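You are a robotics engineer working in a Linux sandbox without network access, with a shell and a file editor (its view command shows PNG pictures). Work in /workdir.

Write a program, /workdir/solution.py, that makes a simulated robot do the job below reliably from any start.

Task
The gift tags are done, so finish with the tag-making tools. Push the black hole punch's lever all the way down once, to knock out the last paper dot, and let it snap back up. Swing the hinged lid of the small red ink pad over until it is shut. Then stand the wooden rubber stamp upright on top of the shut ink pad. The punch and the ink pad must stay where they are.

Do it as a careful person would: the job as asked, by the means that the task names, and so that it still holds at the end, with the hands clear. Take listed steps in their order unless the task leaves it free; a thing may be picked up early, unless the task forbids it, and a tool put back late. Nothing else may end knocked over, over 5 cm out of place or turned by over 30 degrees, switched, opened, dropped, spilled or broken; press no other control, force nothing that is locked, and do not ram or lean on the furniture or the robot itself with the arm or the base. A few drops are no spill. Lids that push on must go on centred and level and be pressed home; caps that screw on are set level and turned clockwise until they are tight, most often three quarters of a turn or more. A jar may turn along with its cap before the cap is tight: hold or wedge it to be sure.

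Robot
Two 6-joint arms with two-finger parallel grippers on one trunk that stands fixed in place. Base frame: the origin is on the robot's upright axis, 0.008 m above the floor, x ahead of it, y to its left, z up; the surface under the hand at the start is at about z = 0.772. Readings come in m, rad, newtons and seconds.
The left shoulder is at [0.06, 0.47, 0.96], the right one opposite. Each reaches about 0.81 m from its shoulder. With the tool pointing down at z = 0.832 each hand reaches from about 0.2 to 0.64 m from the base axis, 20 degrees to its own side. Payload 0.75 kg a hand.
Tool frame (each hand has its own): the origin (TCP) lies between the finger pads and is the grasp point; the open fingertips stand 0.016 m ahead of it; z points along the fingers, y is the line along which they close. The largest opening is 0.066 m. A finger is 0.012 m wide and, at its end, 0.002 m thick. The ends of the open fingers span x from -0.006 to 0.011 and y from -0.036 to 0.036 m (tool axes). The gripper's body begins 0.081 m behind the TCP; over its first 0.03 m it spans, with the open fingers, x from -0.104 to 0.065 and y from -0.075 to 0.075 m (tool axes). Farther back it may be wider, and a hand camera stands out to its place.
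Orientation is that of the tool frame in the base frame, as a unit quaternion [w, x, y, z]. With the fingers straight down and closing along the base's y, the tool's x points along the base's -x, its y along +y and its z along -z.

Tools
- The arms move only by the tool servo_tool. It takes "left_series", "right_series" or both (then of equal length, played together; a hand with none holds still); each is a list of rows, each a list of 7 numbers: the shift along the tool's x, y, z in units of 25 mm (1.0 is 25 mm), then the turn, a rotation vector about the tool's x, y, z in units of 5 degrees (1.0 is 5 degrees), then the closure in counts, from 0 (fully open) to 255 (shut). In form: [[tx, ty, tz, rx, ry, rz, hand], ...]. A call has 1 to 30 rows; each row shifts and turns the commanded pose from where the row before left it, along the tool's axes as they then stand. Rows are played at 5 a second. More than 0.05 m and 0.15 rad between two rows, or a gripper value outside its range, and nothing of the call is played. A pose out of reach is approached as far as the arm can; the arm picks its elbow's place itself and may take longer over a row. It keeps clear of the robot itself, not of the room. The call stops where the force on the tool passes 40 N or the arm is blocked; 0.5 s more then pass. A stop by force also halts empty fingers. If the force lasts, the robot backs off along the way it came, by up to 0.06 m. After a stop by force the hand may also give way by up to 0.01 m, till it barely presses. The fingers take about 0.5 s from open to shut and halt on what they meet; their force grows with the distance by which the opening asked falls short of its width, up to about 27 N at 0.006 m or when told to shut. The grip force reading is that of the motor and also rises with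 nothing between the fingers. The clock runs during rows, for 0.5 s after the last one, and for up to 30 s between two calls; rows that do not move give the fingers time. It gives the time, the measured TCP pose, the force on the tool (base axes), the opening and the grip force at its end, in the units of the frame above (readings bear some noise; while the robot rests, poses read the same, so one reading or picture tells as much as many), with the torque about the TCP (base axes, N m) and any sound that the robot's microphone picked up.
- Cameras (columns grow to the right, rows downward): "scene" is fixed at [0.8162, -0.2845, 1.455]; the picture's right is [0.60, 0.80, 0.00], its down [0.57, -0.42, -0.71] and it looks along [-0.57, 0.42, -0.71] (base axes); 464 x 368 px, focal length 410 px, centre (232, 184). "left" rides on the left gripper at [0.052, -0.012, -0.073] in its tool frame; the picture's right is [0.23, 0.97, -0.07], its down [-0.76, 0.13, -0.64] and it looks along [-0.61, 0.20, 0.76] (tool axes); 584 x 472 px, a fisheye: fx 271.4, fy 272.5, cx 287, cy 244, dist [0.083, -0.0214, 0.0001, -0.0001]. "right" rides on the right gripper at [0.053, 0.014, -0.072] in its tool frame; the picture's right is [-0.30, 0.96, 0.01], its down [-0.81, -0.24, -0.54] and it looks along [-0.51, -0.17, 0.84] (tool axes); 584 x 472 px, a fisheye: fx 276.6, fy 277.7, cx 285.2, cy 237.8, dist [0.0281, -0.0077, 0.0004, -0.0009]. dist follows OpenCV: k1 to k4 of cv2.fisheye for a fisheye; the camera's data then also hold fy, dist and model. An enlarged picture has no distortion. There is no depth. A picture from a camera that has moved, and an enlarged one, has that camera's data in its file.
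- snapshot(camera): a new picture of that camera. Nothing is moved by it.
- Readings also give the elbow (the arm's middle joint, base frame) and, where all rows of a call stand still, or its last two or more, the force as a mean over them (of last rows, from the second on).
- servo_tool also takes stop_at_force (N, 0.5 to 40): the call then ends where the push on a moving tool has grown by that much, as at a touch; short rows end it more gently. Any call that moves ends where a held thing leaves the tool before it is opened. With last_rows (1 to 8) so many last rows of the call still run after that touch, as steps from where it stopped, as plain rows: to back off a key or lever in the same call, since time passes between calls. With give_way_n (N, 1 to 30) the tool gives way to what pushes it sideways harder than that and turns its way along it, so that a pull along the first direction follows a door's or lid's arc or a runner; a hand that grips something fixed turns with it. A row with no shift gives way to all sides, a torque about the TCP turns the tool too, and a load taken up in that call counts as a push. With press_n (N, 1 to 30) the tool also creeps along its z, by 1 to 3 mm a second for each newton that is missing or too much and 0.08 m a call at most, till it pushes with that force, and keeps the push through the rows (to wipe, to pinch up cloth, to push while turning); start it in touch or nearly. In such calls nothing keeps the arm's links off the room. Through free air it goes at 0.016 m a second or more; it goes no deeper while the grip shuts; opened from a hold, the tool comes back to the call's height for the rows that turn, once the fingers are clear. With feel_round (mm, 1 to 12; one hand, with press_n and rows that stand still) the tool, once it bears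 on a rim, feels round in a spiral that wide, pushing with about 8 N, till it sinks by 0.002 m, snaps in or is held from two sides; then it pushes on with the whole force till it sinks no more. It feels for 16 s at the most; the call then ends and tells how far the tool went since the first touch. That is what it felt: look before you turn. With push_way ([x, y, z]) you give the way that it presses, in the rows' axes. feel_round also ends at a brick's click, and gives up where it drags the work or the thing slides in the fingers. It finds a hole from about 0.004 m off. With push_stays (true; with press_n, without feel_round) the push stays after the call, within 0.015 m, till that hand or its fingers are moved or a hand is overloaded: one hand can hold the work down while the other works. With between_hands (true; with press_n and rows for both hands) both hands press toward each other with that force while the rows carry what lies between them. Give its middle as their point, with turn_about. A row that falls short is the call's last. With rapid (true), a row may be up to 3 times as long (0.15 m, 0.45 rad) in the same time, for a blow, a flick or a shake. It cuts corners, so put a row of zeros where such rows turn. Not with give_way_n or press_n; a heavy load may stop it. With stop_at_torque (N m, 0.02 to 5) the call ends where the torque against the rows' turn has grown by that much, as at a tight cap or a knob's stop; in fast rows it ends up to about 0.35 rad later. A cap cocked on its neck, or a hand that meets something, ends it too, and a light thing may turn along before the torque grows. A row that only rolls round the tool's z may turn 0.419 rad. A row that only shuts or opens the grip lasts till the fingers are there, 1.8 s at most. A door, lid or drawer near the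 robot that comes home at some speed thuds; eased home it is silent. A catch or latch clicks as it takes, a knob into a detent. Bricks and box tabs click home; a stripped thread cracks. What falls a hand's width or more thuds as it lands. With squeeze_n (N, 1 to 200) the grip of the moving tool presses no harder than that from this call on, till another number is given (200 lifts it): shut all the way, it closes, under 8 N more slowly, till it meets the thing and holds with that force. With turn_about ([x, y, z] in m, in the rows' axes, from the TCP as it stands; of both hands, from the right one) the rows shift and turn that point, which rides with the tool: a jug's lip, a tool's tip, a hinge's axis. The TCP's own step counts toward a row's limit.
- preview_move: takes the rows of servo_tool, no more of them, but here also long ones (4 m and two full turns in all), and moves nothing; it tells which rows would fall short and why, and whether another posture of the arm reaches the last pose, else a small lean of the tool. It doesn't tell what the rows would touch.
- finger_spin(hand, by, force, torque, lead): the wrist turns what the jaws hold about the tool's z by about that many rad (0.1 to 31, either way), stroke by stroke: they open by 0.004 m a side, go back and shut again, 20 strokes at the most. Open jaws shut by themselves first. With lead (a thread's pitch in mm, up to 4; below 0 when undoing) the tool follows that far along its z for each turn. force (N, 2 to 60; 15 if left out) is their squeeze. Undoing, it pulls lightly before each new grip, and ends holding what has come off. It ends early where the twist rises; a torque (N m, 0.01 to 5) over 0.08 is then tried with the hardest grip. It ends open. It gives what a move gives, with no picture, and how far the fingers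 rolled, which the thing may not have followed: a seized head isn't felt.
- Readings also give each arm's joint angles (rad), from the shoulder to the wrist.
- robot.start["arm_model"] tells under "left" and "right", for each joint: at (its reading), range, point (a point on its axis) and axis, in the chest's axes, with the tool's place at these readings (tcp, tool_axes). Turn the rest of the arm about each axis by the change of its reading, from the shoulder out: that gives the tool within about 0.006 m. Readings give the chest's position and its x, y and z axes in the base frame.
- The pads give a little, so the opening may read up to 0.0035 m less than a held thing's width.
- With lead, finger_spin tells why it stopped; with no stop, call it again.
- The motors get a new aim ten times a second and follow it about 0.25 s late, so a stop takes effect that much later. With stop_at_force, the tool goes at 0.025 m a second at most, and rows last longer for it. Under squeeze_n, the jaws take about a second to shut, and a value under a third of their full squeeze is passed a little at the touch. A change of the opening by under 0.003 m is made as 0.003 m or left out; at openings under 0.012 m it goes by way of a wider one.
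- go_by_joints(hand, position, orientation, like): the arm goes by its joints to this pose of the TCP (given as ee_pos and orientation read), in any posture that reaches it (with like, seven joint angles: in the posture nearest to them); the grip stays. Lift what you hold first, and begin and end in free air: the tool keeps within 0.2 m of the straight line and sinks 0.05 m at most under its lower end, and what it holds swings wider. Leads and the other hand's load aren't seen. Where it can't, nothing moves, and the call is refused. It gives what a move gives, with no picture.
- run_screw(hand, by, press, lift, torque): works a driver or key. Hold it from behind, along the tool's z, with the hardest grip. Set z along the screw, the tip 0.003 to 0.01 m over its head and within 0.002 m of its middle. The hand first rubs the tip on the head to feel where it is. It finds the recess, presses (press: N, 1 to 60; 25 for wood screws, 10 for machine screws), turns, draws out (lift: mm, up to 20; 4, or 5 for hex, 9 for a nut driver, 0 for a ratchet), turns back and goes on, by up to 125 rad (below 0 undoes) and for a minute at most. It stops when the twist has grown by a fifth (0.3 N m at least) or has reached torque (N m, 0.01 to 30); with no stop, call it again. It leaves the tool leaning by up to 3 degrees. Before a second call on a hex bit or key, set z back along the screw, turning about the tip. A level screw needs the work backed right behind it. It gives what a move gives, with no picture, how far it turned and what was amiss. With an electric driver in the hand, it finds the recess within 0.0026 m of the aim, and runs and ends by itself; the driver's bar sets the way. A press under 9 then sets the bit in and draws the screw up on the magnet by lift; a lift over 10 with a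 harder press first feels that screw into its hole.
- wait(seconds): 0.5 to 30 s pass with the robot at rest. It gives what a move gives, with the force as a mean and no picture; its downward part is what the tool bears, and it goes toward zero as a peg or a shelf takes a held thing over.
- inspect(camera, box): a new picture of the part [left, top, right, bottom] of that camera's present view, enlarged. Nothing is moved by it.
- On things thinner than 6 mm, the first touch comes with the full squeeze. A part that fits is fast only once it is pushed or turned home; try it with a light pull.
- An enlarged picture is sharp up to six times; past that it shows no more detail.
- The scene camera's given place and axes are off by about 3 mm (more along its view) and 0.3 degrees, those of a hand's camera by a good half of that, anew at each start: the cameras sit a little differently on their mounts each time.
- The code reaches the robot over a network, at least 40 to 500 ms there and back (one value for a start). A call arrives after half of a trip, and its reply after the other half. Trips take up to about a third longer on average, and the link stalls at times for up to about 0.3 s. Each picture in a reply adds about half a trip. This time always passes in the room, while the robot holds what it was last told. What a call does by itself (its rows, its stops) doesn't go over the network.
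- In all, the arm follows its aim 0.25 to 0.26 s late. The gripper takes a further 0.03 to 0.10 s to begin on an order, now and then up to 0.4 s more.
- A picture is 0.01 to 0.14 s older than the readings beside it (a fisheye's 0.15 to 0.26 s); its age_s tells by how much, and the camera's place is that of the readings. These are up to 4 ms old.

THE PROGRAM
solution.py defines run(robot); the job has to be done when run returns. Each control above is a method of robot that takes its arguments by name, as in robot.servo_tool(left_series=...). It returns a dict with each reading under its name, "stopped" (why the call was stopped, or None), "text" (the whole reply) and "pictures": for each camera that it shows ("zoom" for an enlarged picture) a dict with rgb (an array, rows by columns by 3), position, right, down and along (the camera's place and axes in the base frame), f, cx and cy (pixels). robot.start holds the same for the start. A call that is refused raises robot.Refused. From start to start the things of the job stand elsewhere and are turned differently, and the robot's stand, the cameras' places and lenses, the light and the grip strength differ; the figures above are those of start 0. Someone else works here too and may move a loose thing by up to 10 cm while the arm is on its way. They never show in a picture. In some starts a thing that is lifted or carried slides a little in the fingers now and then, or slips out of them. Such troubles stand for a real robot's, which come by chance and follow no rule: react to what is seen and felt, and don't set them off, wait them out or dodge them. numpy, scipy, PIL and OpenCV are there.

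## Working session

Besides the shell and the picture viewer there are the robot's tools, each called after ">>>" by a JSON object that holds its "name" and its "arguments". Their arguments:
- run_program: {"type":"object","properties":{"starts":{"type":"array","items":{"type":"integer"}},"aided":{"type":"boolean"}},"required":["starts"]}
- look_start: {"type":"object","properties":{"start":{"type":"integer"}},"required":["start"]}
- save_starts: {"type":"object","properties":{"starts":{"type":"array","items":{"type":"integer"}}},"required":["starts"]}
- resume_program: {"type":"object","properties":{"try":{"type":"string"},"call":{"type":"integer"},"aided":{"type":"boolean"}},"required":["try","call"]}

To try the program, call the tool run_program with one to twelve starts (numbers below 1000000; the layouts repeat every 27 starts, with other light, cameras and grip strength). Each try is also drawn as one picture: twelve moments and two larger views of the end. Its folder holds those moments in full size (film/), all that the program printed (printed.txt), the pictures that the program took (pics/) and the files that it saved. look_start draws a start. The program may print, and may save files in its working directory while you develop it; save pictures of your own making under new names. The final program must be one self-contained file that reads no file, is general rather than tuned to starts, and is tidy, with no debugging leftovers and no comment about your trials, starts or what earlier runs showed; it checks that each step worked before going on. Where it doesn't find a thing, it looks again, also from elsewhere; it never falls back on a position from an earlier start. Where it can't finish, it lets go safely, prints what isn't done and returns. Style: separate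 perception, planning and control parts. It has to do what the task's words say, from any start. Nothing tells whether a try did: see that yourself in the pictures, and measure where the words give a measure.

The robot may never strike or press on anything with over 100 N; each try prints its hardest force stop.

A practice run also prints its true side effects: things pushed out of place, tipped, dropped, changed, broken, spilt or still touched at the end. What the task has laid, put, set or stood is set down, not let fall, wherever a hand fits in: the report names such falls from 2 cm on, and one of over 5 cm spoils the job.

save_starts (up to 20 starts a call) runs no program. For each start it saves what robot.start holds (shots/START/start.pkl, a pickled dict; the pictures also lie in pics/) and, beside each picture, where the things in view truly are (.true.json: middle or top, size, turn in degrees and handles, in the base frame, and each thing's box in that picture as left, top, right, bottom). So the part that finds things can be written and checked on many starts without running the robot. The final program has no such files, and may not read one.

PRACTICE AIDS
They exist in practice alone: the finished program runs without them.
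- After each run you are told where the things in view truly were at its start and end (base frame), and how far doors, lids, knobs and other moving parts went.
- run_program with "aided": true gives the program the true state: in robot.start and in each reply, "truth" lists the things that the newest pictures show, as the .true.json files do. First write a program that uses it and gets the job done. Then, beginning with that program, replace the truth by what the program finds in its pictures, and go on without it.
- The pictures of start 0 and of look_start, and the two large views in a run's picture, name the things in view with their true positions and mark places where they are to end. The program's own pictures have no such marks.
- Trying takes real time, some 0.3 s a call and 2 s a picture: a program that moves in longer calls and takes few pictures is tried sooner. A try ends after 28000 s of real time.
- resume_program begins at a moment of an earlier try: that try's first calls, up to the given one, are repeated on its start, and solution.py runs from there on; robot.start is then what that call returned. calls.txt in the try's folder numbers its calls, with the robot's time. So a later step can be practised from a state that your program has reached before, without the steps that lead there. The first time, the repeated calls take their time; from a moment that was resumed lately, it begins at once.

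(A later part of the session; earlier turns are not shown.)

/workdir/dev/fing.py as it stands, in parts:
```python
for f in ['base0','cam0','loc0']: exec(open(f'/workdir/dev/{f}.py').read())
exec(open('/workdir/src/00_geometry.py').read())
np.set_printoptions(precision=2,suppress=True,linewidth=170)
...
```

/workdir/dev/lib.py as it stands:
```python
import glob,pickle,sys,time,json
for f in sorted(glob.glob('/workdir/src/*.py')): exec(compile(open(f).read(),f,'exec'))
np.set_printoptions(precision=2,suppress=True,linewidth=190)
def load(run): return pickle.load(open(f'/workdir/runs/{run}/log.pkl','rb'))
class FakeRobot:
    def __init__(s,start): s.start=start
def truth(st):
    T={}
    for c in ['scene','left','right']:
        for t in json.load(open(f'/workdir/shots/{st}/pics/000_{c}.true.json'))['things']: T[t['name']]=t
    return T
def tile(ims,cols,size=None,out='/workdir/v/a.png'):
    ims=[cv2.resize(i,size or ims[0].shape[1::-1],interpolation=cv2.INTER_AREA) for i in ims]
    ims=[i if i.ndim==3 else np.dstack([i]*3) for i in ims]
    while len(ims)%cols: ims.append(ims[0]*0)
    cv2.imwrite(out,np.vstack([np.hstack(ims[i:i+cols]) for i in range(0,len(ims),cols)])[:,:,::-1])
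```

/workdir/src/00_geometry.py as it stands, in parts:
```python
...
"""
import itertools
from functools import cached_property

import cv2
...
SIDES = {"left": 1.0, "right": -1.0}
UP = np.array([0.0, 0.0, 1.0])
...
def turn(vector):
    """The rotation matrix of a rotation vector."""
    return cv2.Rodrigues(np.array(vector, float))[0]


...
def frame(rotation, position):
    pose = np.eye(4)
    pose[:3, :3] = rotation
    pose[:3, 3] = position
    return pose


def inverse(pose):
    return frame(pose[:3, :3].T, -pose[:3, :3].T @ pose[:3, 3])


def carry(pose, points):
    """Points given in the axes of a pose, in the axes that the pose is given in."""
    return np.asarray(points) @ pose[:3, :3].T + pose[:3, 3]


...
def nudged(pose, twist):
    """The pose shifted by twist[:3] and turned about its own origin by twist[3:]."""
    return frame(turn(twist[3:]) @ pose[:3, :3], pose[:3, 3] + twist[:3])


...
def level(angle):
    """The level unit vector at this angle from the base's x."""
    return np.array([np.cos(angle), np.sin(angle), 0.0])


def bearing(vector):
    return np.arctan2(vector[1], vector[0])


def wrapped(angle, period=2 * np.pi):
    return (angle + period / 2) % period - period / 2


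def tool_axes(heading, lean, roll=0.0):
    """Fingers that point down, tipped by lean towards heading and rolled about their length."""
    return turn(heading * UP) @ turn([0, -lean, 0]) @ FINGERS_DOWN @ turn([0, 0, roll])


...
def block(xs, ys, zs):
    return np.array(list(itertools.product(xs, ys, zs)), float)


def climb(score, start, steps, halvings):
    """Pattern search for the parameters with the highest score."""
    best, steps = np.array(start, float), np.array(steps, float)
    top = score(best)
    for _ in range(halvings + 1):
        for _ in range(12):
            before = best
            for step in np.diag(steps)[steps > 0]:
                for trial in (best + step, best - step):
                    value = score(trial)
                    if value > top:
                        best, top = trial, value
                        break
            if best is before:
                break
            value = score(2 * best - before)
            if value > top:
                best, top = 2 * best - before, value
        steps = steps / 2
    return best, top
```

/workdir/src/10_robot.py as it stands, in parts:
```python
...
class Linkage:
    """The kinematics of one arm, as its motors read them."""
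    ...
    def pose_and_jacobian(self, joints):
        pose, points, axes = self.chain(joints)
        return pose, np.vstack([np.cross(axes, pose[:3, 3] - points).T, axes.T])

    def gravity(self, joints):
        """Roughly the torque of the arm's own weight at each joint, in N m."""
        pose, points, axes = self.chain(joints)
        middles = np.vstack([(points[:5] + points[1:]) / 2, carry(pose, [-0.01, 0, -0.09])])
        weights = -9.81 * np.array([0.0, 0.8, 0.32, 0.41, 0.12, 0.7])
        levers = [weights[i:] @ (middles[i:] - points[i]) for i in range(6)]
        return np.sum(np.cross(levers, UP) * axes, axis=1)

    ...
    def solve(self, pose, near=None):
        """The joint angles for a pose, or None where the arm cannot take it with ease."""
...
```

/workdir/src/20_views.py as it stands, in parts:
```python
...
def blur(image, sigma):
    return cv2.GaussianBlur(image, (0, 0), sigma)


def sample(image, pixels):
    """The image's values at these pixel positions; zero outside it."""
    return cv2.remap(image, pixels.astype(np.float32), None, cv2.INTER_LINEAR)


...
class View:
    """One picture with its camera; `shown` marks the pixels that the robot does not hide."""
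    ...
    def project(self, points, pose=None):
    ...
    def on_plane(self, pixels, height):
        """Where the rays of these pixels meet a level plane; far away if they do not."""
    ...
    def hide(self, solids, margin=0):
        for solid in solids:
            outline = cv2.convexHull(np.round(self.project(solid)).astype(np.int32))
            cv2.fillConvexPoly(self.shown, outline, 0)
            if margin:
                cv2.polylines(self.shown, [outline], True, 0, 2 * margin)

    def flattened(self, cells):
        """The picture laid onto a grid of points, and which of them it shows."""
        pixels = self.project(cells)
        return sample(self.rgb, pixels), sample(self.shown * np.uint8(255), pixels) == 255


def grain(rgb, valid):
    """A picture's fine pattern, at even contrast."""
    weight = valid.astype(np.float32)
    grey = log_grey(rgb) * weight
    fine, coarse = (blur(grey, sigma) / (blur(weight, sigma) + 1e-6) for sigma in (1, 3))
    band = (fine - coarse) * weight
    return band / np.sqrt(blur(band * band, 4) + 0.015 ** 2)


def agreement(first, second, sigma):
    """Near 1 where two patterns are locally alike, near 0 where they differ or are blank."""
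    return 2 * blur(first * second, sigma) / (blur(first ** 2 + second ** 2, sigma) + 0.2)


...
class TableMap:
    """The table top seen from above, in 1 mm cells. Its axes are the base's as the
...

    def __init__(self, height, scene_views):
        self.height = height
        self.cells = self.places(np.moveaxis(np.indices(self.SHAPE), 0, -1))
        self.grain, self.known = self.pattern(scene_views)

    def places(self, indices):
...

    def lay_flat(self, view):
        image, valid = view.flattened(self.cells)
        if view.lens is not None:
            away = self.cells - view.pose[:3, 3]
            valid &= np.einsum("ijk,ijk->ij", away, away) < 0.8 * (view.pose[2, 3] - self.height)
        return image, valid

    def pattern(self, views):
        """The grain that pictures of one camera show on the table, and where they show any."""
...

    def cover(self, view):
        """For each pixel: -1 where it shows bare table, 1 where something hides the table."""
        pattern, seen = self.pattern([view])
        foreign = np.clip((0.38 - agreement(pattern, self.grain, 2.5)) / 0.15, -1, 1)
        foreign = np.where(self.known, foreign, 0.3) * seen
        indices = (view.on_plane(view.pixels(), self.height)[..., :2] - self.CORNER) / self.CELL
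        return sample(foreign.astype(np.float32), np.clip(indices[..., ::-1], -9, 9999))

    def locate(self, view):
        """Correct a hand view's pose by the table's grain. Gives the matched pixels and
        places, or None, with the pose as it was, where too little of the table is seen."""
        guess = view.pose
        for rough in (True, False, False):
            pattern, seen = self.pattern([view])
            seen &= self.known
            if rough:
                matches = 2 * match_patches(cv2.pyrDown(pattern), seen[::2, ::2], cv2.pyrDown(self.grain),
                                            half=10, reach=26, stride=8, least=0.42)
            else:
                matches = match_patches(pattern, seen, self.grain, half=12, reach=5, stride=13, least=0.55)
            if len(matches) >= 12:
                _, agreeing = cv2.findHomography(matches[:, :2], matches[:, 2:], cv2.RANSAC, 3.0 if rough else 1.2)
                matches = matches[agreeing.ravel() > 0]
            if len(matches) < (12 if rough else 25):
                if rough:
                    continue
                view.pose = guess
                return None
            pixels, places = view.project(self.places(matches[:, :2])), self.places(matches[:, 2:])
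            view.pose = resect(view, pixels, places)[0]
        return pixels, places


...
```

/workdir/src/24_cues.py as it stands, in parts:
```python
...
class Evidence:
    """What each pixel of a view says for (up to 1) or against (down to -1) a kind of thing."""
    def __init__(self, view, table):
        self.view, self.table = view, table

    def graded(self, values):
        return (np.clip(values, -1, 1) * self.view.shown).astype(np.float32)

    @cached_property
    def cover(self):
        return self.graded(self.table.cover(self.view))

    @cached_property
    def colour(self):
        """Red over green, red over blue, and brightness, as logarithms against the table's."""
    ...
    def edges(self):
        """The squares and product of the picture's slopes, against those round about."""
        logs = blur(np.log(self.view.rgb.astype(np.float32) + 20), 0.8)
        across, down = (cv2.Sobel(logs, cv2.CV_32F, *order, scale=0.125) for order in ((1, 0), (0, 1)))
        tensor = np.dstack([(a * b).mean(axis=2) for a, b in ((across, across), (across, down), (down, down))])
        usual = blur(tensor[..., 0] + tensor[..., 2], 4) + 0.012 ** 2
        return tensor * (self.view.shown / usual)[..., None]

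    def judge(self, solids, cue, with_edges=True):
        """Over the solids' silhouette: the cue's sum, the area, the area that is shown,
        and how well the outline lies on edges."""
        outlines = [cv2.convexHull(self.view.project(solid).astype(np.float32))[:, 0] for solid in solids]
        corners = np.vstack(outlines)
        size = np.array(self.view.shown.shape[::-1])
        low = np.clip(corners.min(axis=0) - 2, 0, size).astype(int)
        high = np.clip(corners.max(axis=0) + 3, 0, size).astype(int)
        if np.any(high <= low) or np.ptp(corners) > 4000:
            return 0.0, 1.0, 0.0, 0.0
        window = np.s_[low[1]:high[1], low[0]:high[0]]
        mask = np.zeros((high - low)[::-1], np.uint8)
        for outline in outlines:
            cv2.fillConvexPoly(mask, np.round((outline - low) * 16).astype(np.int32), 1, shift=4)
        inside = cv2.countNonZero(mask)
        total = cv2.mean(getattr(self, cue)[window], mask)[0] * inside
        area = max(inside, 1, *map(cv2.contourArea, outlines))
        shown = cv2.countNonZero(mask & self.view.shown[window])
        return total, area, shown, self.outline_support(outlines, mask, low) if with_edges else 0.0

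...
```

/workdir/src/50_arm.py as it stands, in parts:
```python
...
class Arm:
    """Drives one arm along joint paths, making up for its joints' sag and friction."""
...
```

View /workdir/v/a.png

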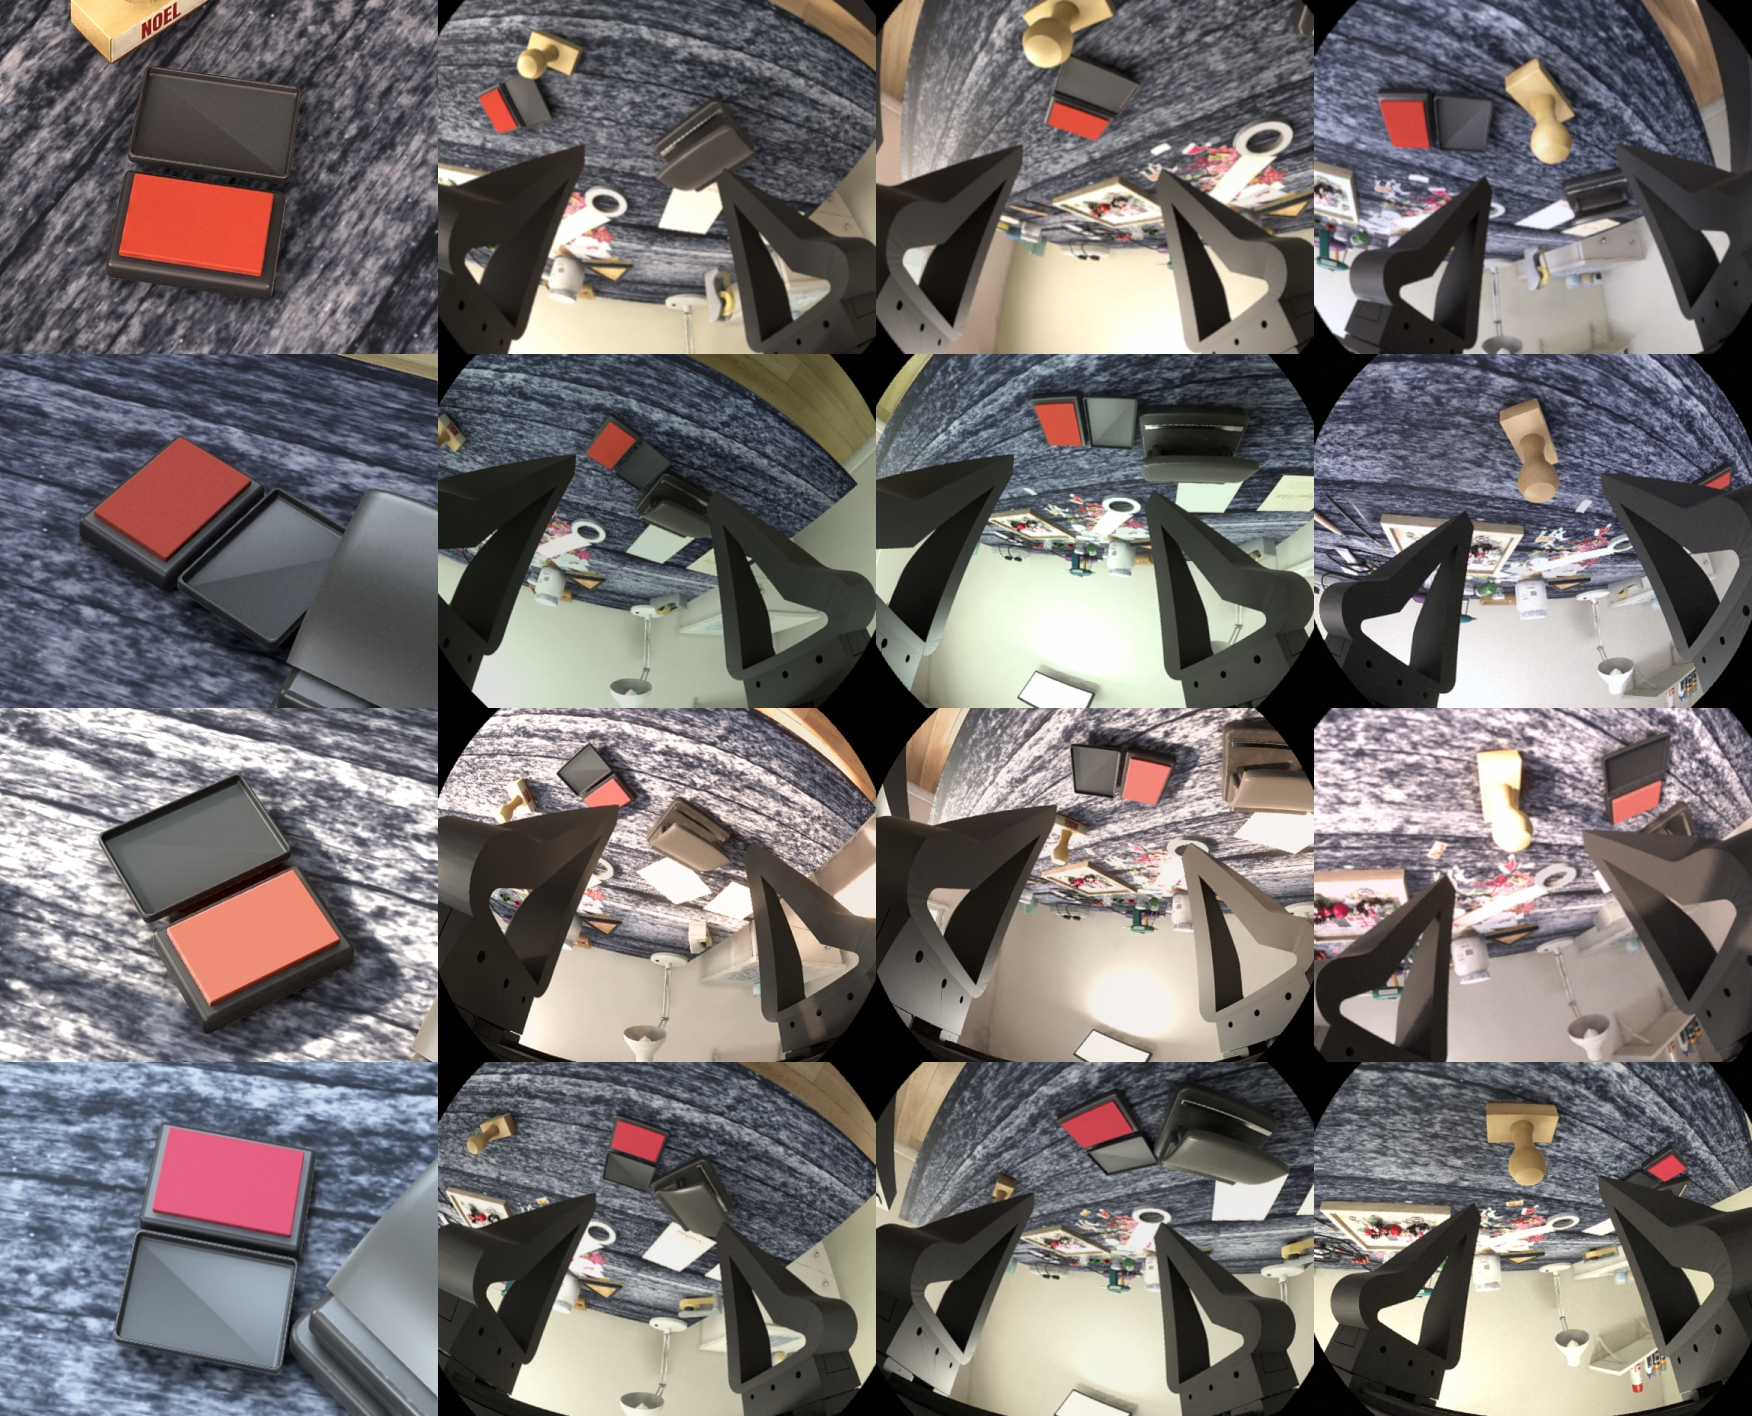

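```bash
cd /workdir && python - <<'E'
import re
s=open('src/20_views.py').read()
s=s.replace('''        self.grain, self.known = self.pattern(scene_views)
''','''        self.grain, self.known = self.pattern(scene_view)
        self.votes, self.summed = np.zeros((2,) + self.SHAPE, np.float32)
''').replace('def __init__(self, height, scene_views):','def __init__(self, height, scene_view):')
a=s.index('    def lay_flat(self, view):'); b=s.index('    def cover(self, view):')
s=s[:a]+'''    def pattern(self, view):
        """The grain that a picture shows on the table, and where it shows any."""
        image, seen = view.flattened(self.cells)
        if view.lens is not None:
            away = self.cells - view.pose[:3, 3]
            seen &= np.einsum("ijk,ijk->ij", away, away) < 0.8 * (view.pose[2, 3] - self.height)
        return grain(image, seen), seen

    def merge(self, views):
        """Keep the grain on which pictures from different places agree: the bare table's."""
        layers = [self.pattern(view)[0] for view in views]
        for first, second in itertools.combinations(layers, 2):
            votes = np.maximum(agreement(first, second, 4) - 0.55, 0)
            self.votes += votes
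            self.summed += votes * (first + second) / 2
        self.known = cv2.morphologyEx((self.votes > 0).astype(np.uint8), cv2.MORPH_OPEN, np.ones((7, 7))) > 0
        self.grain = self.summed / (self.votes + 1e-6) * self.known

'''+s[b:]
s=s.replace('self.pattern([view])','self.pattern(view)')
s=s.replace('''def grain(rgb, valid):''','''def stitched(picture, tiles, gain):
    """One view of a pinhole picture's whole field, enlarged by gain, from enlarged parts of it."""
    rgb = cv2.resize(np.asarray(picture["rgb"], np.uint8), None, fx=gain, fy=gain)
    whole = View({**picture, "rgb": rgb, **{key: gain * picture[key] for key in ("f", "fy", "cx", "cy") if key in picture}})
    rays = np.dstack([(whole.pixels() - whole.centre) / whole.focal, whole.shown])
    points = carry(whole.pose, rays)
    whole.shown[:] = 0
    for tile in tiles:
        image, seen = tile.flattened(points)
        whole.rgb[seen], whole.shown[seen] = image[seen], 1
    return whole


def grain(rgb, valid):''')
open('src/20_views.py','w').write(s)

s=open('src/24_cues.py').read()
a=s.index('    def judge(self')
s=s[:a]+'''    def judge(self, layers, with_edges=False):
        """Paint (cue, solid) layers into the view, one over the other. Gives the cues' sum
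        over them, their area, the part of it that is shown, and how well they lie on edges."""
        outlines = [cv2.convexHull(self.view.project(solid).astype(np.float32))[:, 0] for _, solid in layers]
        corners = np.vstack(outlines)
        size = np.array(self.view.shown.shape[::-1])
        low = np.clip(corners.min(axis=0) - 3, 0, size).astype(int)
        high = np.clip(corners.max(axis=0) + 4, 0, size).astype(int)
        if np.any(high <= low) or np.ptp(corners) > 4000:
            return 0.0, 1.0, 0.0, 0.0
        window = np.s_[low[1]:high[1], low[0]:high[0]]
        cues = sorted({cue for cue, _ in layers})
        painted = np.zeros((high - low)[::-1], np.uint8)
        for (cue, _), outline in zip(layers, outlines):
            cv2.fillConvexPoly(painted, np.round((outline - low) * 16).astype(np.int32), 1 + cues.index(cue), shift=4)
        total = sum(float(getattr(self, cue)[window][painted == 1 + i].sum()) for i, cue in enumerate(cues))
        area = max(cv2.countNonZero(painted), 1, *map(cv2.contourArea, outlines))
        shown = cv2.countNonZero(painted * self.view.shown[window])
        return total, area, shown, self.outline_support(outlines, painted, low) if with_edges else 0.0

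    def outline_support(self, outlines, painted, low):
        starts = np.vstack(outlines)
        sides = np.vstack([np.roll(outline, -1, axis=0) for outline in outlines]) - starts
        lengths = np.linalg.norm(sides, axis=1) + 1e-6
        ends = np.cumsum(lengths)
        stations = (np.arange(400) + 0.5) * ends[-1] / 400
        side = np.searchsorted(ends, stations)
        along = (sides / lengths[:, None])[side]
        pixels = (starts[side] + along * (stations - ends[side] + lengths[side])[:, None])[None]
        borders = cv2.morphologyEx(painted, cv2.MORPH_GRADIENT, np.ones((3, 3), np.uint8))
        outer = sample(borders, pixels - low)[0] > 0
        xx, xy, yy = sample(self.edges, pixels)[0].T
        lengthwise = np.abs(xx * along[:, 0] ** 2 + 2 * xy * along[:, 0] * along[:, 1] + yy * along[:, 1] ** 2)
        support = np.clip(np.sqrt(np.abs(xx + yy - lengthwise)) - 1.5 * np.sqrt(lengthwise), -0.2, 2.5)
        return float(support[outer].sum() / max(outer.sum(), 1))


'''
open('src/24_cues.py','w').write(s)
s=open('src/00_geometry.py').read()
s=s.replace('import itertools\n','import itertools\nfrom dataclasses import dataclass, replace\n')
s=s.replace('''def climb(score''','''def rounded_block(half_width, ys, zs, radius):
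    """A block with rounded upright edges."""
    arc = radius * np.array([[0.0, 1.0], [0.3, 0.3], [1.0, 0.0]])
    return np.vstack([block((x - half_width, half_width - x), (ys[0] + y, ys[1] - y), zs) for x, y in arc])


def lathed(*profile):
    """A round solid from pairs of height and radius."""
    return np.array([radius * level(angle) + height * UP
                     for height, radius in profile for angle in np.arange(16) * np.pi / 8])


def hinged(pivot, angle):
    """The motion that turns by this angle about a line along x through the pivot."""
    rotation = turn([angle, 0, 0])
    return frame(rotation, pivot - rotation @ pivot)


def climb(score''')
open('src/00_geometry.py','w').write(s)
E
cat > src/26_things.py <<'E'
@dataclass(frozen=True, eq=False)
class Thing:
    """A thing as it lies: its pose, its size against the usual one, and how far its
    hinged part is swung. Its own axes start under its middle, x along its longer side."""

    pose: np.ndarray
    size: float = 1.0
    swing: float = 0.0

    @property
    def place(self):
        return self.pose[:3, 3]

    def point(self, own_point):
        return carry(self.pose, self.size * np.asarray(own_point))

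    def layers(self):
        return [(cue, self.point(solid)) for cue, solid in self.build()]

    def solids(self):
        return [solid for _, solid in self.layers()]

    def changed(self, values):
        """The thing shifted and turned about its middle by values[:6], resized and swung."""
        middle = frame(np.eye(3), self.point(self.MIDDLE))
        pose = nudged(middle, values[:6]) @ inverse(middle) @ self.pose
        return replace(self, pose=pose, size=float(np.clip(self.size + values[6], 0.9, 1.1)),
                       swing=float(np.clip(self.swing + values[7], 0.0, self.FULL_SWING)))

    def distance_from(self, other):
        """How far the rim of its foot lies from where the other's does."""
        rim = lathed((0.0, self.RADIUS))
        return np.linalg.norm(carry(self.pose, rim) - carry(other.pose, rim), axis=1).max()


class Punch(Thing):
    NAME, CUE, RADIUS, HEIGHTS = "hole punch", "black", 0.05, (0.012, 0.045)
    MIDDLE = np.array([0.0, 0.0, 0.03])
    PIVOT, HANDLE = np.array([0.0, 0.0275, 0.033]), np.array([0.0, -0.031, 0.0665])
    FULL_SWING = np.radians(16)
    BASE = rounded_block(0.0545, (-0.05, 0.05), (0.0, 0.015), 0.007)
    HEAD = rounded_block(0.0495, (0.0, 0.04), (0.01, 0.034), 0.005)
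    LEVER = np.array([[side * half_width, y, z] for side in (1, -1) for half_width, y, z in (
        (50.5, 28, 33), (50.5, 33, 37), (50.5, -10, 60), (50.5, -30, 66), (50, -42, 69), (45, -48.6, 68))]) / 1000

    def build(self):
        return [("black", self.BASE), ("black", self.HEAD), ("black", carry(hinged(self.PIVOT, self.swing), self.LEVER))]

    def handle(self, swing):
        return self.point(carry(hinged(self.PIVOT, swing), self.HANDLE))


class Pad(Thing):
    NAME, CUE, RADIUS, HEIGHTS = "ink pad", "red", 0.026, (0.015,)
    MIDDLE = np.array([0.0, 0.0, 0.01])
    PIVOT, TOP = np.array([0.0, 0.0288, 0.0128]), np.array([0.0, 0.0, 0.019])
    FULL_SWING = np.pi
    CASE = rounded_block(0.037, (-0.0255, 0.0255), (0.0, 0.012), 0.004)
    FELT = block((-0.032, 0.032), (-0.02125, 0.02125), (0.0128, 0.0155))
    LID_SIDE, LID_END, LID_GAP = 0.037, 0.083, 0.0066
    LID = rounded_block(LID_SIDE, (0.0315, LID_END), (LID_GAP, 0.0128), 0.004)

    def build(self):
        return [("black", self.CASE), ("red", self.FELT), ("black", carry(hinged(self.PIVOT, self.swing), self.LID))]


class Stamp(Thing):
    NAME, CUE, RADIUS, HEIGHTS = "rubber stamp", "wood", 0.018, (0.014, 0.064)
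    MIDDLE, KNOB = np.array([0.0, 0.0, 0.035]), np.array([0.0, 0.0, 0.064])
    KNOB_WIDTH, FULL_SWING = 0.0305, 0.0
    PARTS = [block((-0.031, 0.031), (-0.016, 0.016), (0.003, 0.0205)),
             lathed((0.0205, 0.0095), (0.042, 0.00775)),
             lathed((0.042, 0.00775), (0.052, 0.011)),
             lathed((0.052, 0.011), (0.060, 0.0145), (0.066, 0.01525), (0.072, 0.01275), (0.0775, 0.00775))]

    def build(self):
        return [("wood", part) for part in self.PARTS]

    @property
    def tilt(self):
        return np.arccos(np.clip(self.pose[2, 2], -1, 1))


SLIDING = np.array([0.002, 0.002, 0, 0, 0, 0.05, 0, 0])
TUMBLING = np.array([0.002, 0.002, 0.002, 0.05, 0.05, 0.05, 0, 0])
SIZING = np.array([0, 0, 0, 0, 0, 0, 0.02, 0])
SWINGING = np.array([0, 0, 0, 0, 0, 0, 0, 0.06])


def scorer(thing, evidence, with_edges):
    """A measure of how well things like this one, and near it, explain the pictures."""
    areas = np.array([each.judge(thing.layers())[1] for each in evidence]) + 300

    def score(trial):
        layers = trial.layers()
        total, _, _, support = np.array([each.judge(layers, with_edges) for each in evidence]).T
        return np.mean(total / areas + 0.7 * support)

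    return score


def fit(thing, evidence, freedom, fine=True):
    """The thing moved, as far as it has the freedom, to where it suits the pictures best."""
    score = scorer(thing, evidence, with_edges=fine)
    values, _ = climb(lambda values: score(thing.changed(values)), np.zeros(8),
                      freedom * (1 if fine else 4), halvings=3 if fine else 2)
    return thing.changed(values)


def likeness(thing, evidence):
    """Up to 1: how fully the pictures show the thing's looks on it and not round it."""
    layers, middle = thing.layers(), thing.point(thing.MIDDLE)
    swollen = [(cue, middle + (solid - middle) * 1.4) for cue, solid in layers]
    total, area, shown, _ = np.array([each.judge(layers) for each in evidence]).T
    wider, _, shown_wider, _ = np.array([each.judge(swollen + layers) for each in evidence]).T
    inside = np.sum(total / area) / max(np.sum(shown / area), 0.7)
    round_it = np.sum((wider - total) / area) / max(np.sum((shown_wider - shown) / area), 0.1)
    return inside - 0.5 * max(round_it + 0.2, 0.0)


def likely_places(kind, heights, evidence, count):
    """The places on the table over which most pictures show a blob of the kind's colour."""
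    cells = evidence[0].table.cells[50:510:4, 40:-40:4]
    votes = np.mean([sample(getattr(each, kind.CUE), each.view.project(cells + height * UP))
                     for each in evidence for height in heights], axis=0)
    radius = kind.RADIUS / 0.004
    blobs = blur(votes, radius / 2) - 0.7 * blur(votes, 1.5 * radius)
    peaks = blobs == cv2.dilate(blobs, np.ones((int(radius) * 2 + 1,) * 2))
    return cells[peaks][np.argsort(-blobs[peaks])[:count]]


def search(kind, evidence, rest=np.eye(4), heights=None):
    """The best match for a kind of thing that rests on the table in the given way."""
    found = []
    for place in likely_places(kind, heights or kind.HEIGHTS, evidence, 3):
        trials = [kind(frame(turn(yaw * UP), place) @ rest) for yaw in np.arange(16) * np.pi / 8]
        score = scorer(trials[0], evidence, with_edges=False)
        found.append(fit(max(trials, key=score), evidence, SLIDING, fine=False))
    best = max(found, key=lambda thing: likeness(thing, evidence))
    turned = [best.changed([0, 0, 0, 0, 0, quarters * np.pi / 2, 0, 0]) for quarters in (1, 2, 3)]
    rivals = [best] + [fit(thing, evidence, SLIDING, fine=False) for thing in turned]
    rivals.sort(key=scorer(best, evidence, with_edges=False))
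    return max((fit(thing, evidence, SLIDING) for thing in rivals[2:]), key=scorer(best, evidence, with_edges=True))


E
cat > dev/an10.py <<'E'
exec(open('/workdir/dev/lib.py').read())
D=pickle.load(open('/workdir/dev/views.pkl','rb'))
for st,(z,tiles,hv) in D.items():
    L=load(f'006_start{st}'); pic=dict(L[0][2]['pictures']['scene']); t0=time.time()
    raw=[View(r['pictures']['zoom']) for n,k,r in L if n=='inspect'][:9]
    sc=stitched(pic,raw,3); sc.pose=tiles[0].pose@inverse(raw[0].pose)@sc.pose
    for s in SIDES:
        lk=Linkage(L[0][2],s); sc.hide(lk.solids(lk.solve(frame(tool_axes(0,0.1),[0.25,0.27*SIDES[s],1.04])),.066))
    tm=TableMap(z,sc); views=[sc]+hv[0:3]+hv[5:8]; tm.merge(views); ev=[Evidence(v,tm) for v in views]
    o=f'{st} {pic.get("model")} {time.time()-t0:.1f}s'
    for kind,tn in((Punch,'hole punch'),(Pad,'red ink pad'),(Stamp,'rubber stamp')):
        t0=time.time(); th=search(kind,ev); th=fit(th,ev,SLIDING+SIZING); t=truth(st).get(tn,{'centre':[.482,.23],'yaw':-39,'size':[.112]})
        o+=f' | {(th.place[:2]-t["centre"][:2])*1e3} {np.degrees(wrapped(bearing(th.pose[:3,0])-np.radians(t["yaw"]))):.0f} s{th.size:.3f}/{t["size"][0]} q{likeness(th,ev):.2f} {time.time()-t0:.1f}s'
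    print(o)
E
python dev/an10.py
```

```text
1 None 1.0s | [-7.  -0.5] -1 s1.000/0.114 q0.22 1.3s | [-7.5  -1.25] 0 s0.980/0.075 q0.37 0.6s | [-7.75 -2.  ] 180 s1.000/0.062 q0.95 0.6s
2 None 0.9s | [-259. -139.] 39 s1.000/0.109 q0.18 1.1s | [0.25 6.75] 0 s0.995/0.075 q0.51 0.5s | [-1.5  3. ] -0 s1.000/0.062 q0.78 0.6s
3 None 0.9s | [ 2.75 -1.25] 0 s1.000/0.114 q0.30 1.2s | [1.25 2.25] -0 s0.990/0.075 q0.44 0.6s | [0.25 1.25] 180 s1.000/0.062 q0.85 0.6s
8 None 0.9s | [5.  1.5] -1 s1.000/0.11 q0.25 1.1s | [2.75 0.5 ] -0 s0.985/0.075 q0.42 0.5s | [-228.25   68.5 ] -115 s0.990/0.062 q0.76 0.6s
12 None 0.9s | [ 1.  -1.5] 2 s0.985/0.112 q0.25 1.2s | [-0.5  -2.75] 0 s0.980/0.075 q0.41 0.5s | [-0.5 -1. ] 0 s0.993/0.062 q0.74 0.5s
15 None 0.8s | [11.5   4.75] 4 s0.998/0.107 q0.15 1.2s | [ 5.   -1.75] -1 s0.988/0.075 q0.40 0.5s | [ 4.25 -3.25] -1 s1.000/0.062 q0.80 0.6s
24 None 0.9s | [-3.  -1.5] 1 s0.975/0.108 q0.22 1.2s | [-3.75 -2.5 ] 1 s0.990/0.075 q0.44 0.6s | [-2.25 -3.75] -179 s1.000/0.062 q0.88 0.6s
28 None 0.9s | [-1.25 -0.75] -0 s1.000/0.114 q0.22 1.1s | [-2.5  -1.75] -0 s0.980/0.075 q0.31 0.5s | [-2.75 -2.25] 180 s1.000/0.062 q0.93 0.6s
```

```bash
cd /workdir && cat > dev/an11.py <<'E'
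exec(open('/workdir/dev/lib.py').read())
rows=[]
for st in [1,2,3,8,12,15,24,28]:
    L=load(f'006_start{st}'); start=L[0][2]; arms={s:Arm(FakeRobot(start),s) for s in SIDES}
    for n,k,r in L[1:]:
        if n=='note':
            s,aim,q=k[1:4]; lk=arms[s].linkage; P,J=lk.pose_and_jacobian(q)
            w=np.r_[last[s+'_force'],last[s+'_torque']]; rows.append((aim-q,J.T@w,lk.gravity(q),k[5]))
        elif 'left_ee_pos' in r: last=r
R=np.array(rows)
for j in range(6):
    A=np.c_[R[:,0,j],R[:,2,j],np.ones(len(R))]; c,*_=np.linalg.lstsq(A,R[:,1,j],rcond=None); print(j,c,'res',(A@c-R[:,1,j]).std().round(3),'sd',R[:,1,j].std().round(3))
print(last['text']); print(arms['left'].linkage.limits.T)
import collections
print(collections.Counter((pickle.load(open(f'shots/{s}/start.pkl','rb'))['pictures']['scene'].get('model'),pickle.load(open(f'shots/{s}/start.pkl','rb'))['pictures']['scene']['rgb'].shape) for s in range(40)))
E
python dev/an11.py
```

```text
0 [-107.57    0.     -0.11] res 0.473 sd 0.596
1 [-22.12   0.23  -1.07] res 1.516 sd 1.584
2 [-436.74    0.22   -3.03] res 2.425 sd 4.547
3 [ 0.08 -0.44  0.04] res 0.114 sd 0.121
4 [-8.16  0.05  0.3 ] res 2.843 sd 2.843
5 [ 1.62 -0.49 -0.  ] res 0.05 sd 0.051
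t: 76.7
left_ee_pos: [0.251, 0.2718, 1.0389]
left_orientation: [0.05, -0.002, 0.999, 0.003]
left_force: [7.7, -10.3, 2.4]
left_mean force: [7.57, -10.7, 2.49]
left_torque: [-0.33, -0.19, -0.08]
left_grip_width: 0.066
left_finger_force: 0.0
left_joint angles: [0.86, -0.316, 0.0, 1.972, -0.08, 1.422, 0.873]
left_elbow: [0.036, 0.4979, 1.264]
right_ee_pos: [0.2483, -0.2709, 1.0394]
right_orientation: [0.05, 0.002, 0.999, -0.001]
right_force: [2.5, 0.5, -8.2]
right_mean force: [2.27, 0.58, -7.77]
right_torque: [0.39, -0.19, 0.04]
right_grip_width: 0.066
right_finger_force: 0.1
right_joint angles: [0.869, -0.319, 0.0, 1.974, -0.079, 1.424, 0.881]
right_elbow: [0.036, -0.4989, 1.2641]
right joints allow a turn about the tool's z of: [2.094, -3.84]
chest position: [0.0001, -0.0, 0.96]
chest axes: [[1.0, 0.0, 0.0], [0.0, 1.0, 0.0], [0.0, 0.0, 1.0]]
[[-3.05 -1.82  0.03 -3.05 -1.83 -3.05]
 [ 3.05  1.22  3.11  3.05  2.2   3.05]]
Counter({(None, (368, 464, 3)): 40})
```

```bash
cd /workdir && cat > dev/an12.py <<'E'
exec(open('/workdir/dev/lib.py').read())
D=pickle.load(open('/workdir/dev/views.pkl','rb'));ims=[]
for st,cue in((2,'black'),(8,'wood'),(8,'black')):
    z,tiles,hv=D[st]
    L=load(f'006_start{st}'); pic=dict(L[0][2]['pictures']['scene']); t0=time.time()
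    raw=[View(r['pictures']['zoom']) for n,k,r in L if n=='inspect'][:9]
    sc=stitched(pic,raw,3); sc.pose=tiles[0].pose@inverse(raw[0].pose)@sc.pose
    for s in SIDES:
        lk=Linkage(L[0][2],s); sc.hide(lk.solids(lk.solve(frame(tool_axes(0,0.1),[0.25,0.27*SIDES[s],1.04])),.066))
    tm=TableMap(z,sc); views=[sc]+hv[0:3]+hv[5:8]; tm.merge(views); ev=[Evidence(v,tm) for v in views]
    for e in (ev[0],ev[1 if cue=='black' else 4]): ims+=[e.view.rgb,(getattr(e,cue)*127+128).astype(np.uint8)]
tile(ims,4,(420,335))
E
python dev/an12.py
```

```text
(no output)
```

View /workdir/v/a.png

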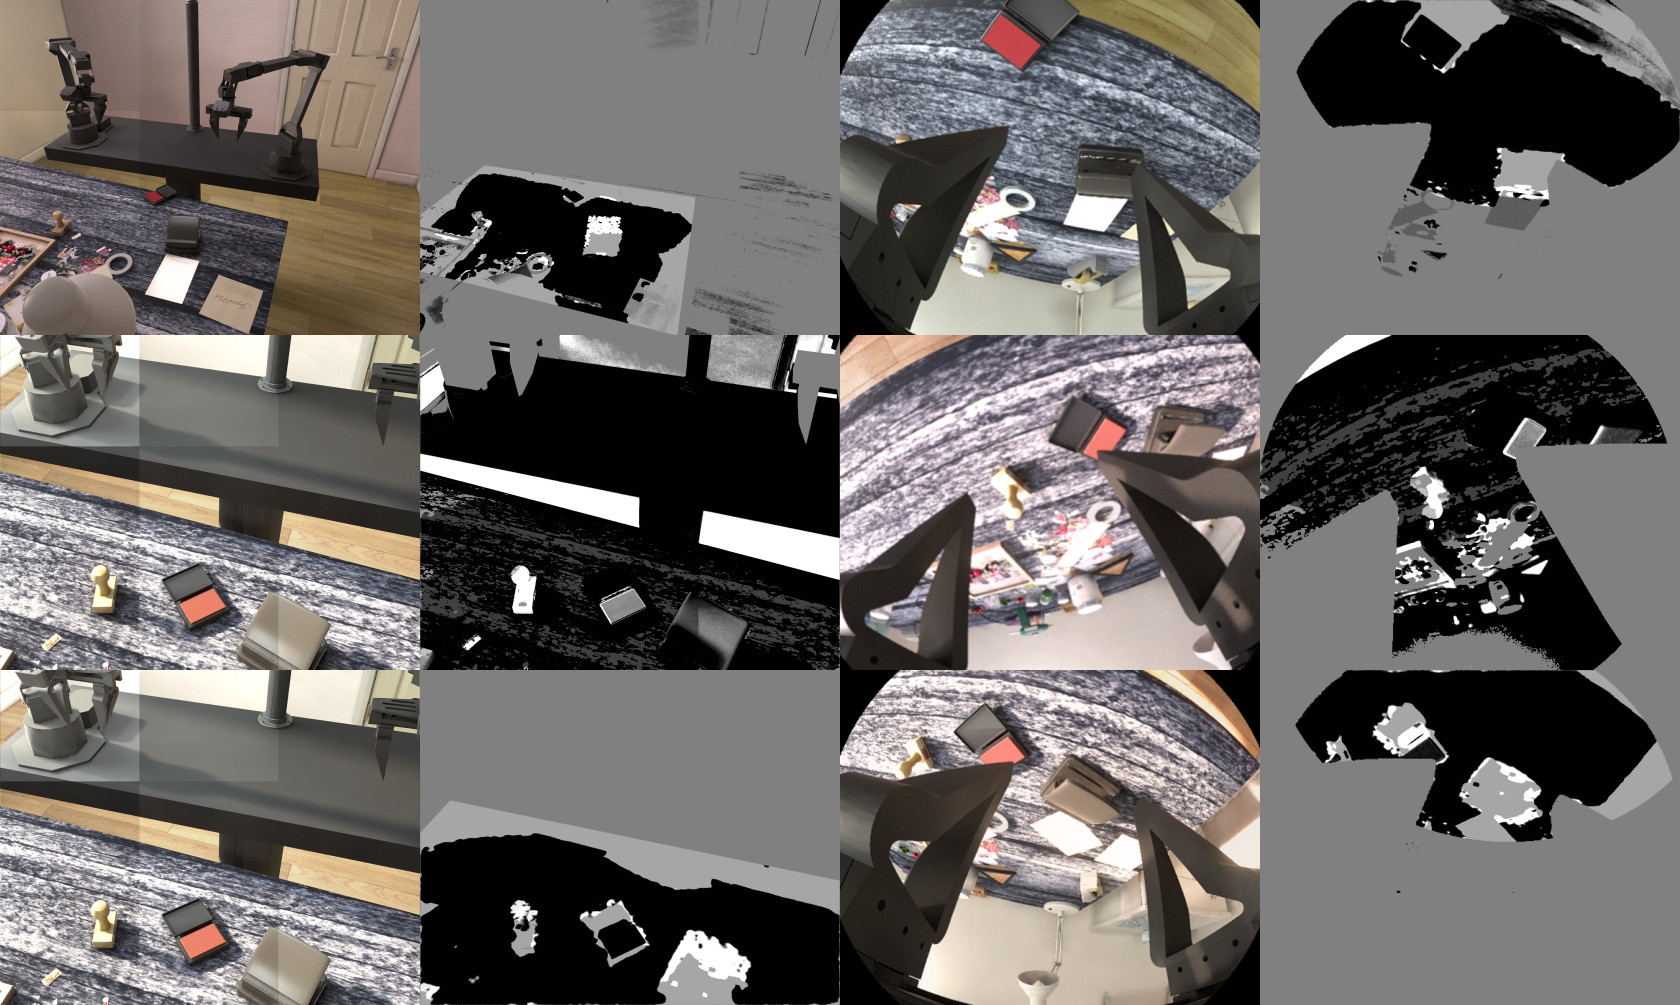

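```bash
cd /workdir && python - <<'E'
s=open('src/20_views.py').read()
a=s.index('def stitched('); b=s.index('def grain(')
s=s[:a]+'''def stitched(picture, tiles, zoom):
    """One enlarged view of a pinhole picture's whole field, from enlarged parts of it."""
    lens = {key: zoom * picture[key] for key in ("f", "fy", "cx", "cy") if key in picture}
    whole = View({**picture, **lens, "rgb": cv2.resize(View(picture).rgb, None, fx=zoom, fy=zoom)})
    points = carry(whole.pose, np.dstack([(whole.pixels() - whole.centre) / whole.focal, whole.shown]))
    parts = [tile.flattened(points) for tile in tiles]
    exposures = np.array([np.median((image[seen] + 1.0) / (whole.rgb[seen] + 1.0)) for image, seen in parts])
    whole.shown[:] = 0
    for (image, seen), exposure in zip(parts, exposures / np.median(exposures)):
        whole.rgb[seen], whole.shown[seen] = np.minimum(image[seen] / exposure, 255), 1
    return whole


'''+s[b:]
a=s.index('    def cover(self, view):'); b=s.index('    def locate(')
s=s[:a]+'''    def cover(self, view):
        """For each pixel: -1 where it shows bare table, 1 where something hides the table;
        and whether it has the table behind it at all."""
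        pattern, seen = self.pattern(view)
        foreign = np.clip((0.38 - agreement(pattern, self.grain, 2.5)) / 0.15, -1, 1)
        busy = cv2.morphologyEx(blur(pattern ** 2, 2.5), cv2.MORPH_OPEN, np.ones((11, 11)))
        foreign = np.where(self.known, foreign, np.clip((0.4 - busy) / 0.2, 0.1, 1)) * seen
        top = cv2.fillConvexPoly(np.zeros(self.SHAPE), cv2.convexHull(cv2.findNonZero(self.known.view(np.uint8))), 1)
        indices = (view.on_plane(view.pixels(), self.height)[..., :2] - self.CORNER) / self.CELL
        both = sample(np.dstack([foreign, top]).astype(np.float32), np.clip(indices[..., ::-1], -9, 9999))
        return both[..., 0], both[..., 1] > 0.5

'''+s[b:]
open('src/20_views.py','w').write(s)
s=open('src/24_cues.py').read()
s=s.replace('''        self.view, self.table = view, table

    def graded(self, values):
        return (np.clip(values, -1, 1) * self.view.shown).astype(np.float32)

    @cached_property
    def cover(self):
        return self.graded(self.table.cover(self.view))
''','''        self.view, self.table = view, table
        cover, over_table = table.cover(view)
        self.telling = view.shown * over_table
        self.cover = self.graded(cover)

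    def graded(self, values):
        return (np.clip(values, -1, 1) * self.telling).astype(np.float32)
''').replace('painted * self.view.shown[window]','painted * self.telling[window]')
open('src/24_cues.py','w').write(s)
E
python dev/an10.py; python dev/an12.py
```

```text
1 None 1.8s | [-7.  -0.5] -1 s1.000/0.114 q0.27 0.9s | [-7.5  -1.25] 0 s0.980/0.075 q0.43 0.6s | [-7.75 -2.  ] 180 s1.000/0.062 q0.95 0.6s
2 None 1.9s | [-261.5 -150. ] -40 s0.998/0.109 q0.47 0.9s | [0.25 6.75] -0 s0.995/0.075 q0.62 0.7s | [-1.5  3. ] -0 s1.000/0.062 q0.78 0.8s
3 None 1.9s | [ 2.75 -1.  ] 0 s1.002/0.114 q0.45 1.0s | [1.25 2.25] -0 s0.983/0.075 q0.52 0.7s | [0.25 1.25] -0 s1.000/0.062 q0.87 0.7s
8 None 1.8s | [-268.25   62.25] 14 s1.000/0.11 q0.66 0.7s | [2.75 0.5 ] -0 s0.985/0.075 q0.44 0.6s | [-232.75   41.25] -110 s1.000/0.062 q0.80 0.7s
12 None 1.8s | [-252.25  -15.5 ] 125 s1.000/0.112 q0.32 0.8s | [-0.5  -2.75] 0 s0.980/0.075 q0.50 0.7s | [-0.5 -1. ] 0 s0.993/0.062 q0.74 0.7s
15 None 1.9s | [8.  0.5] -1 s1.005/0.107 q0.20 1.1s | [ 5.   -1.75] -1 s0.988/0.075 q0.48 0.6s | [ 4.25 -3.25] -1 s1.000/0.062 q0.80 0.7s
24 None 1.8s | [-3.  -1.5] 1 s0.975/0.108 q0.30 1.1s | [-3.75 -2.5 ] 1 s0.990/0.075 q0.57 0.6s | [-2.25 -3.75] -179 s1.000/0.062 q0.90 0.6s
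28 None 1.8s | [-1.25 -1.  ] -0 s1.000/0.114 q0.28 1.0s | [-3.25 -2.25] 1 s0.968/0.075 q0.40 0.7s | [-2.75 -2.25] 180 s1.000/0.062 q0.92 0.7s
```

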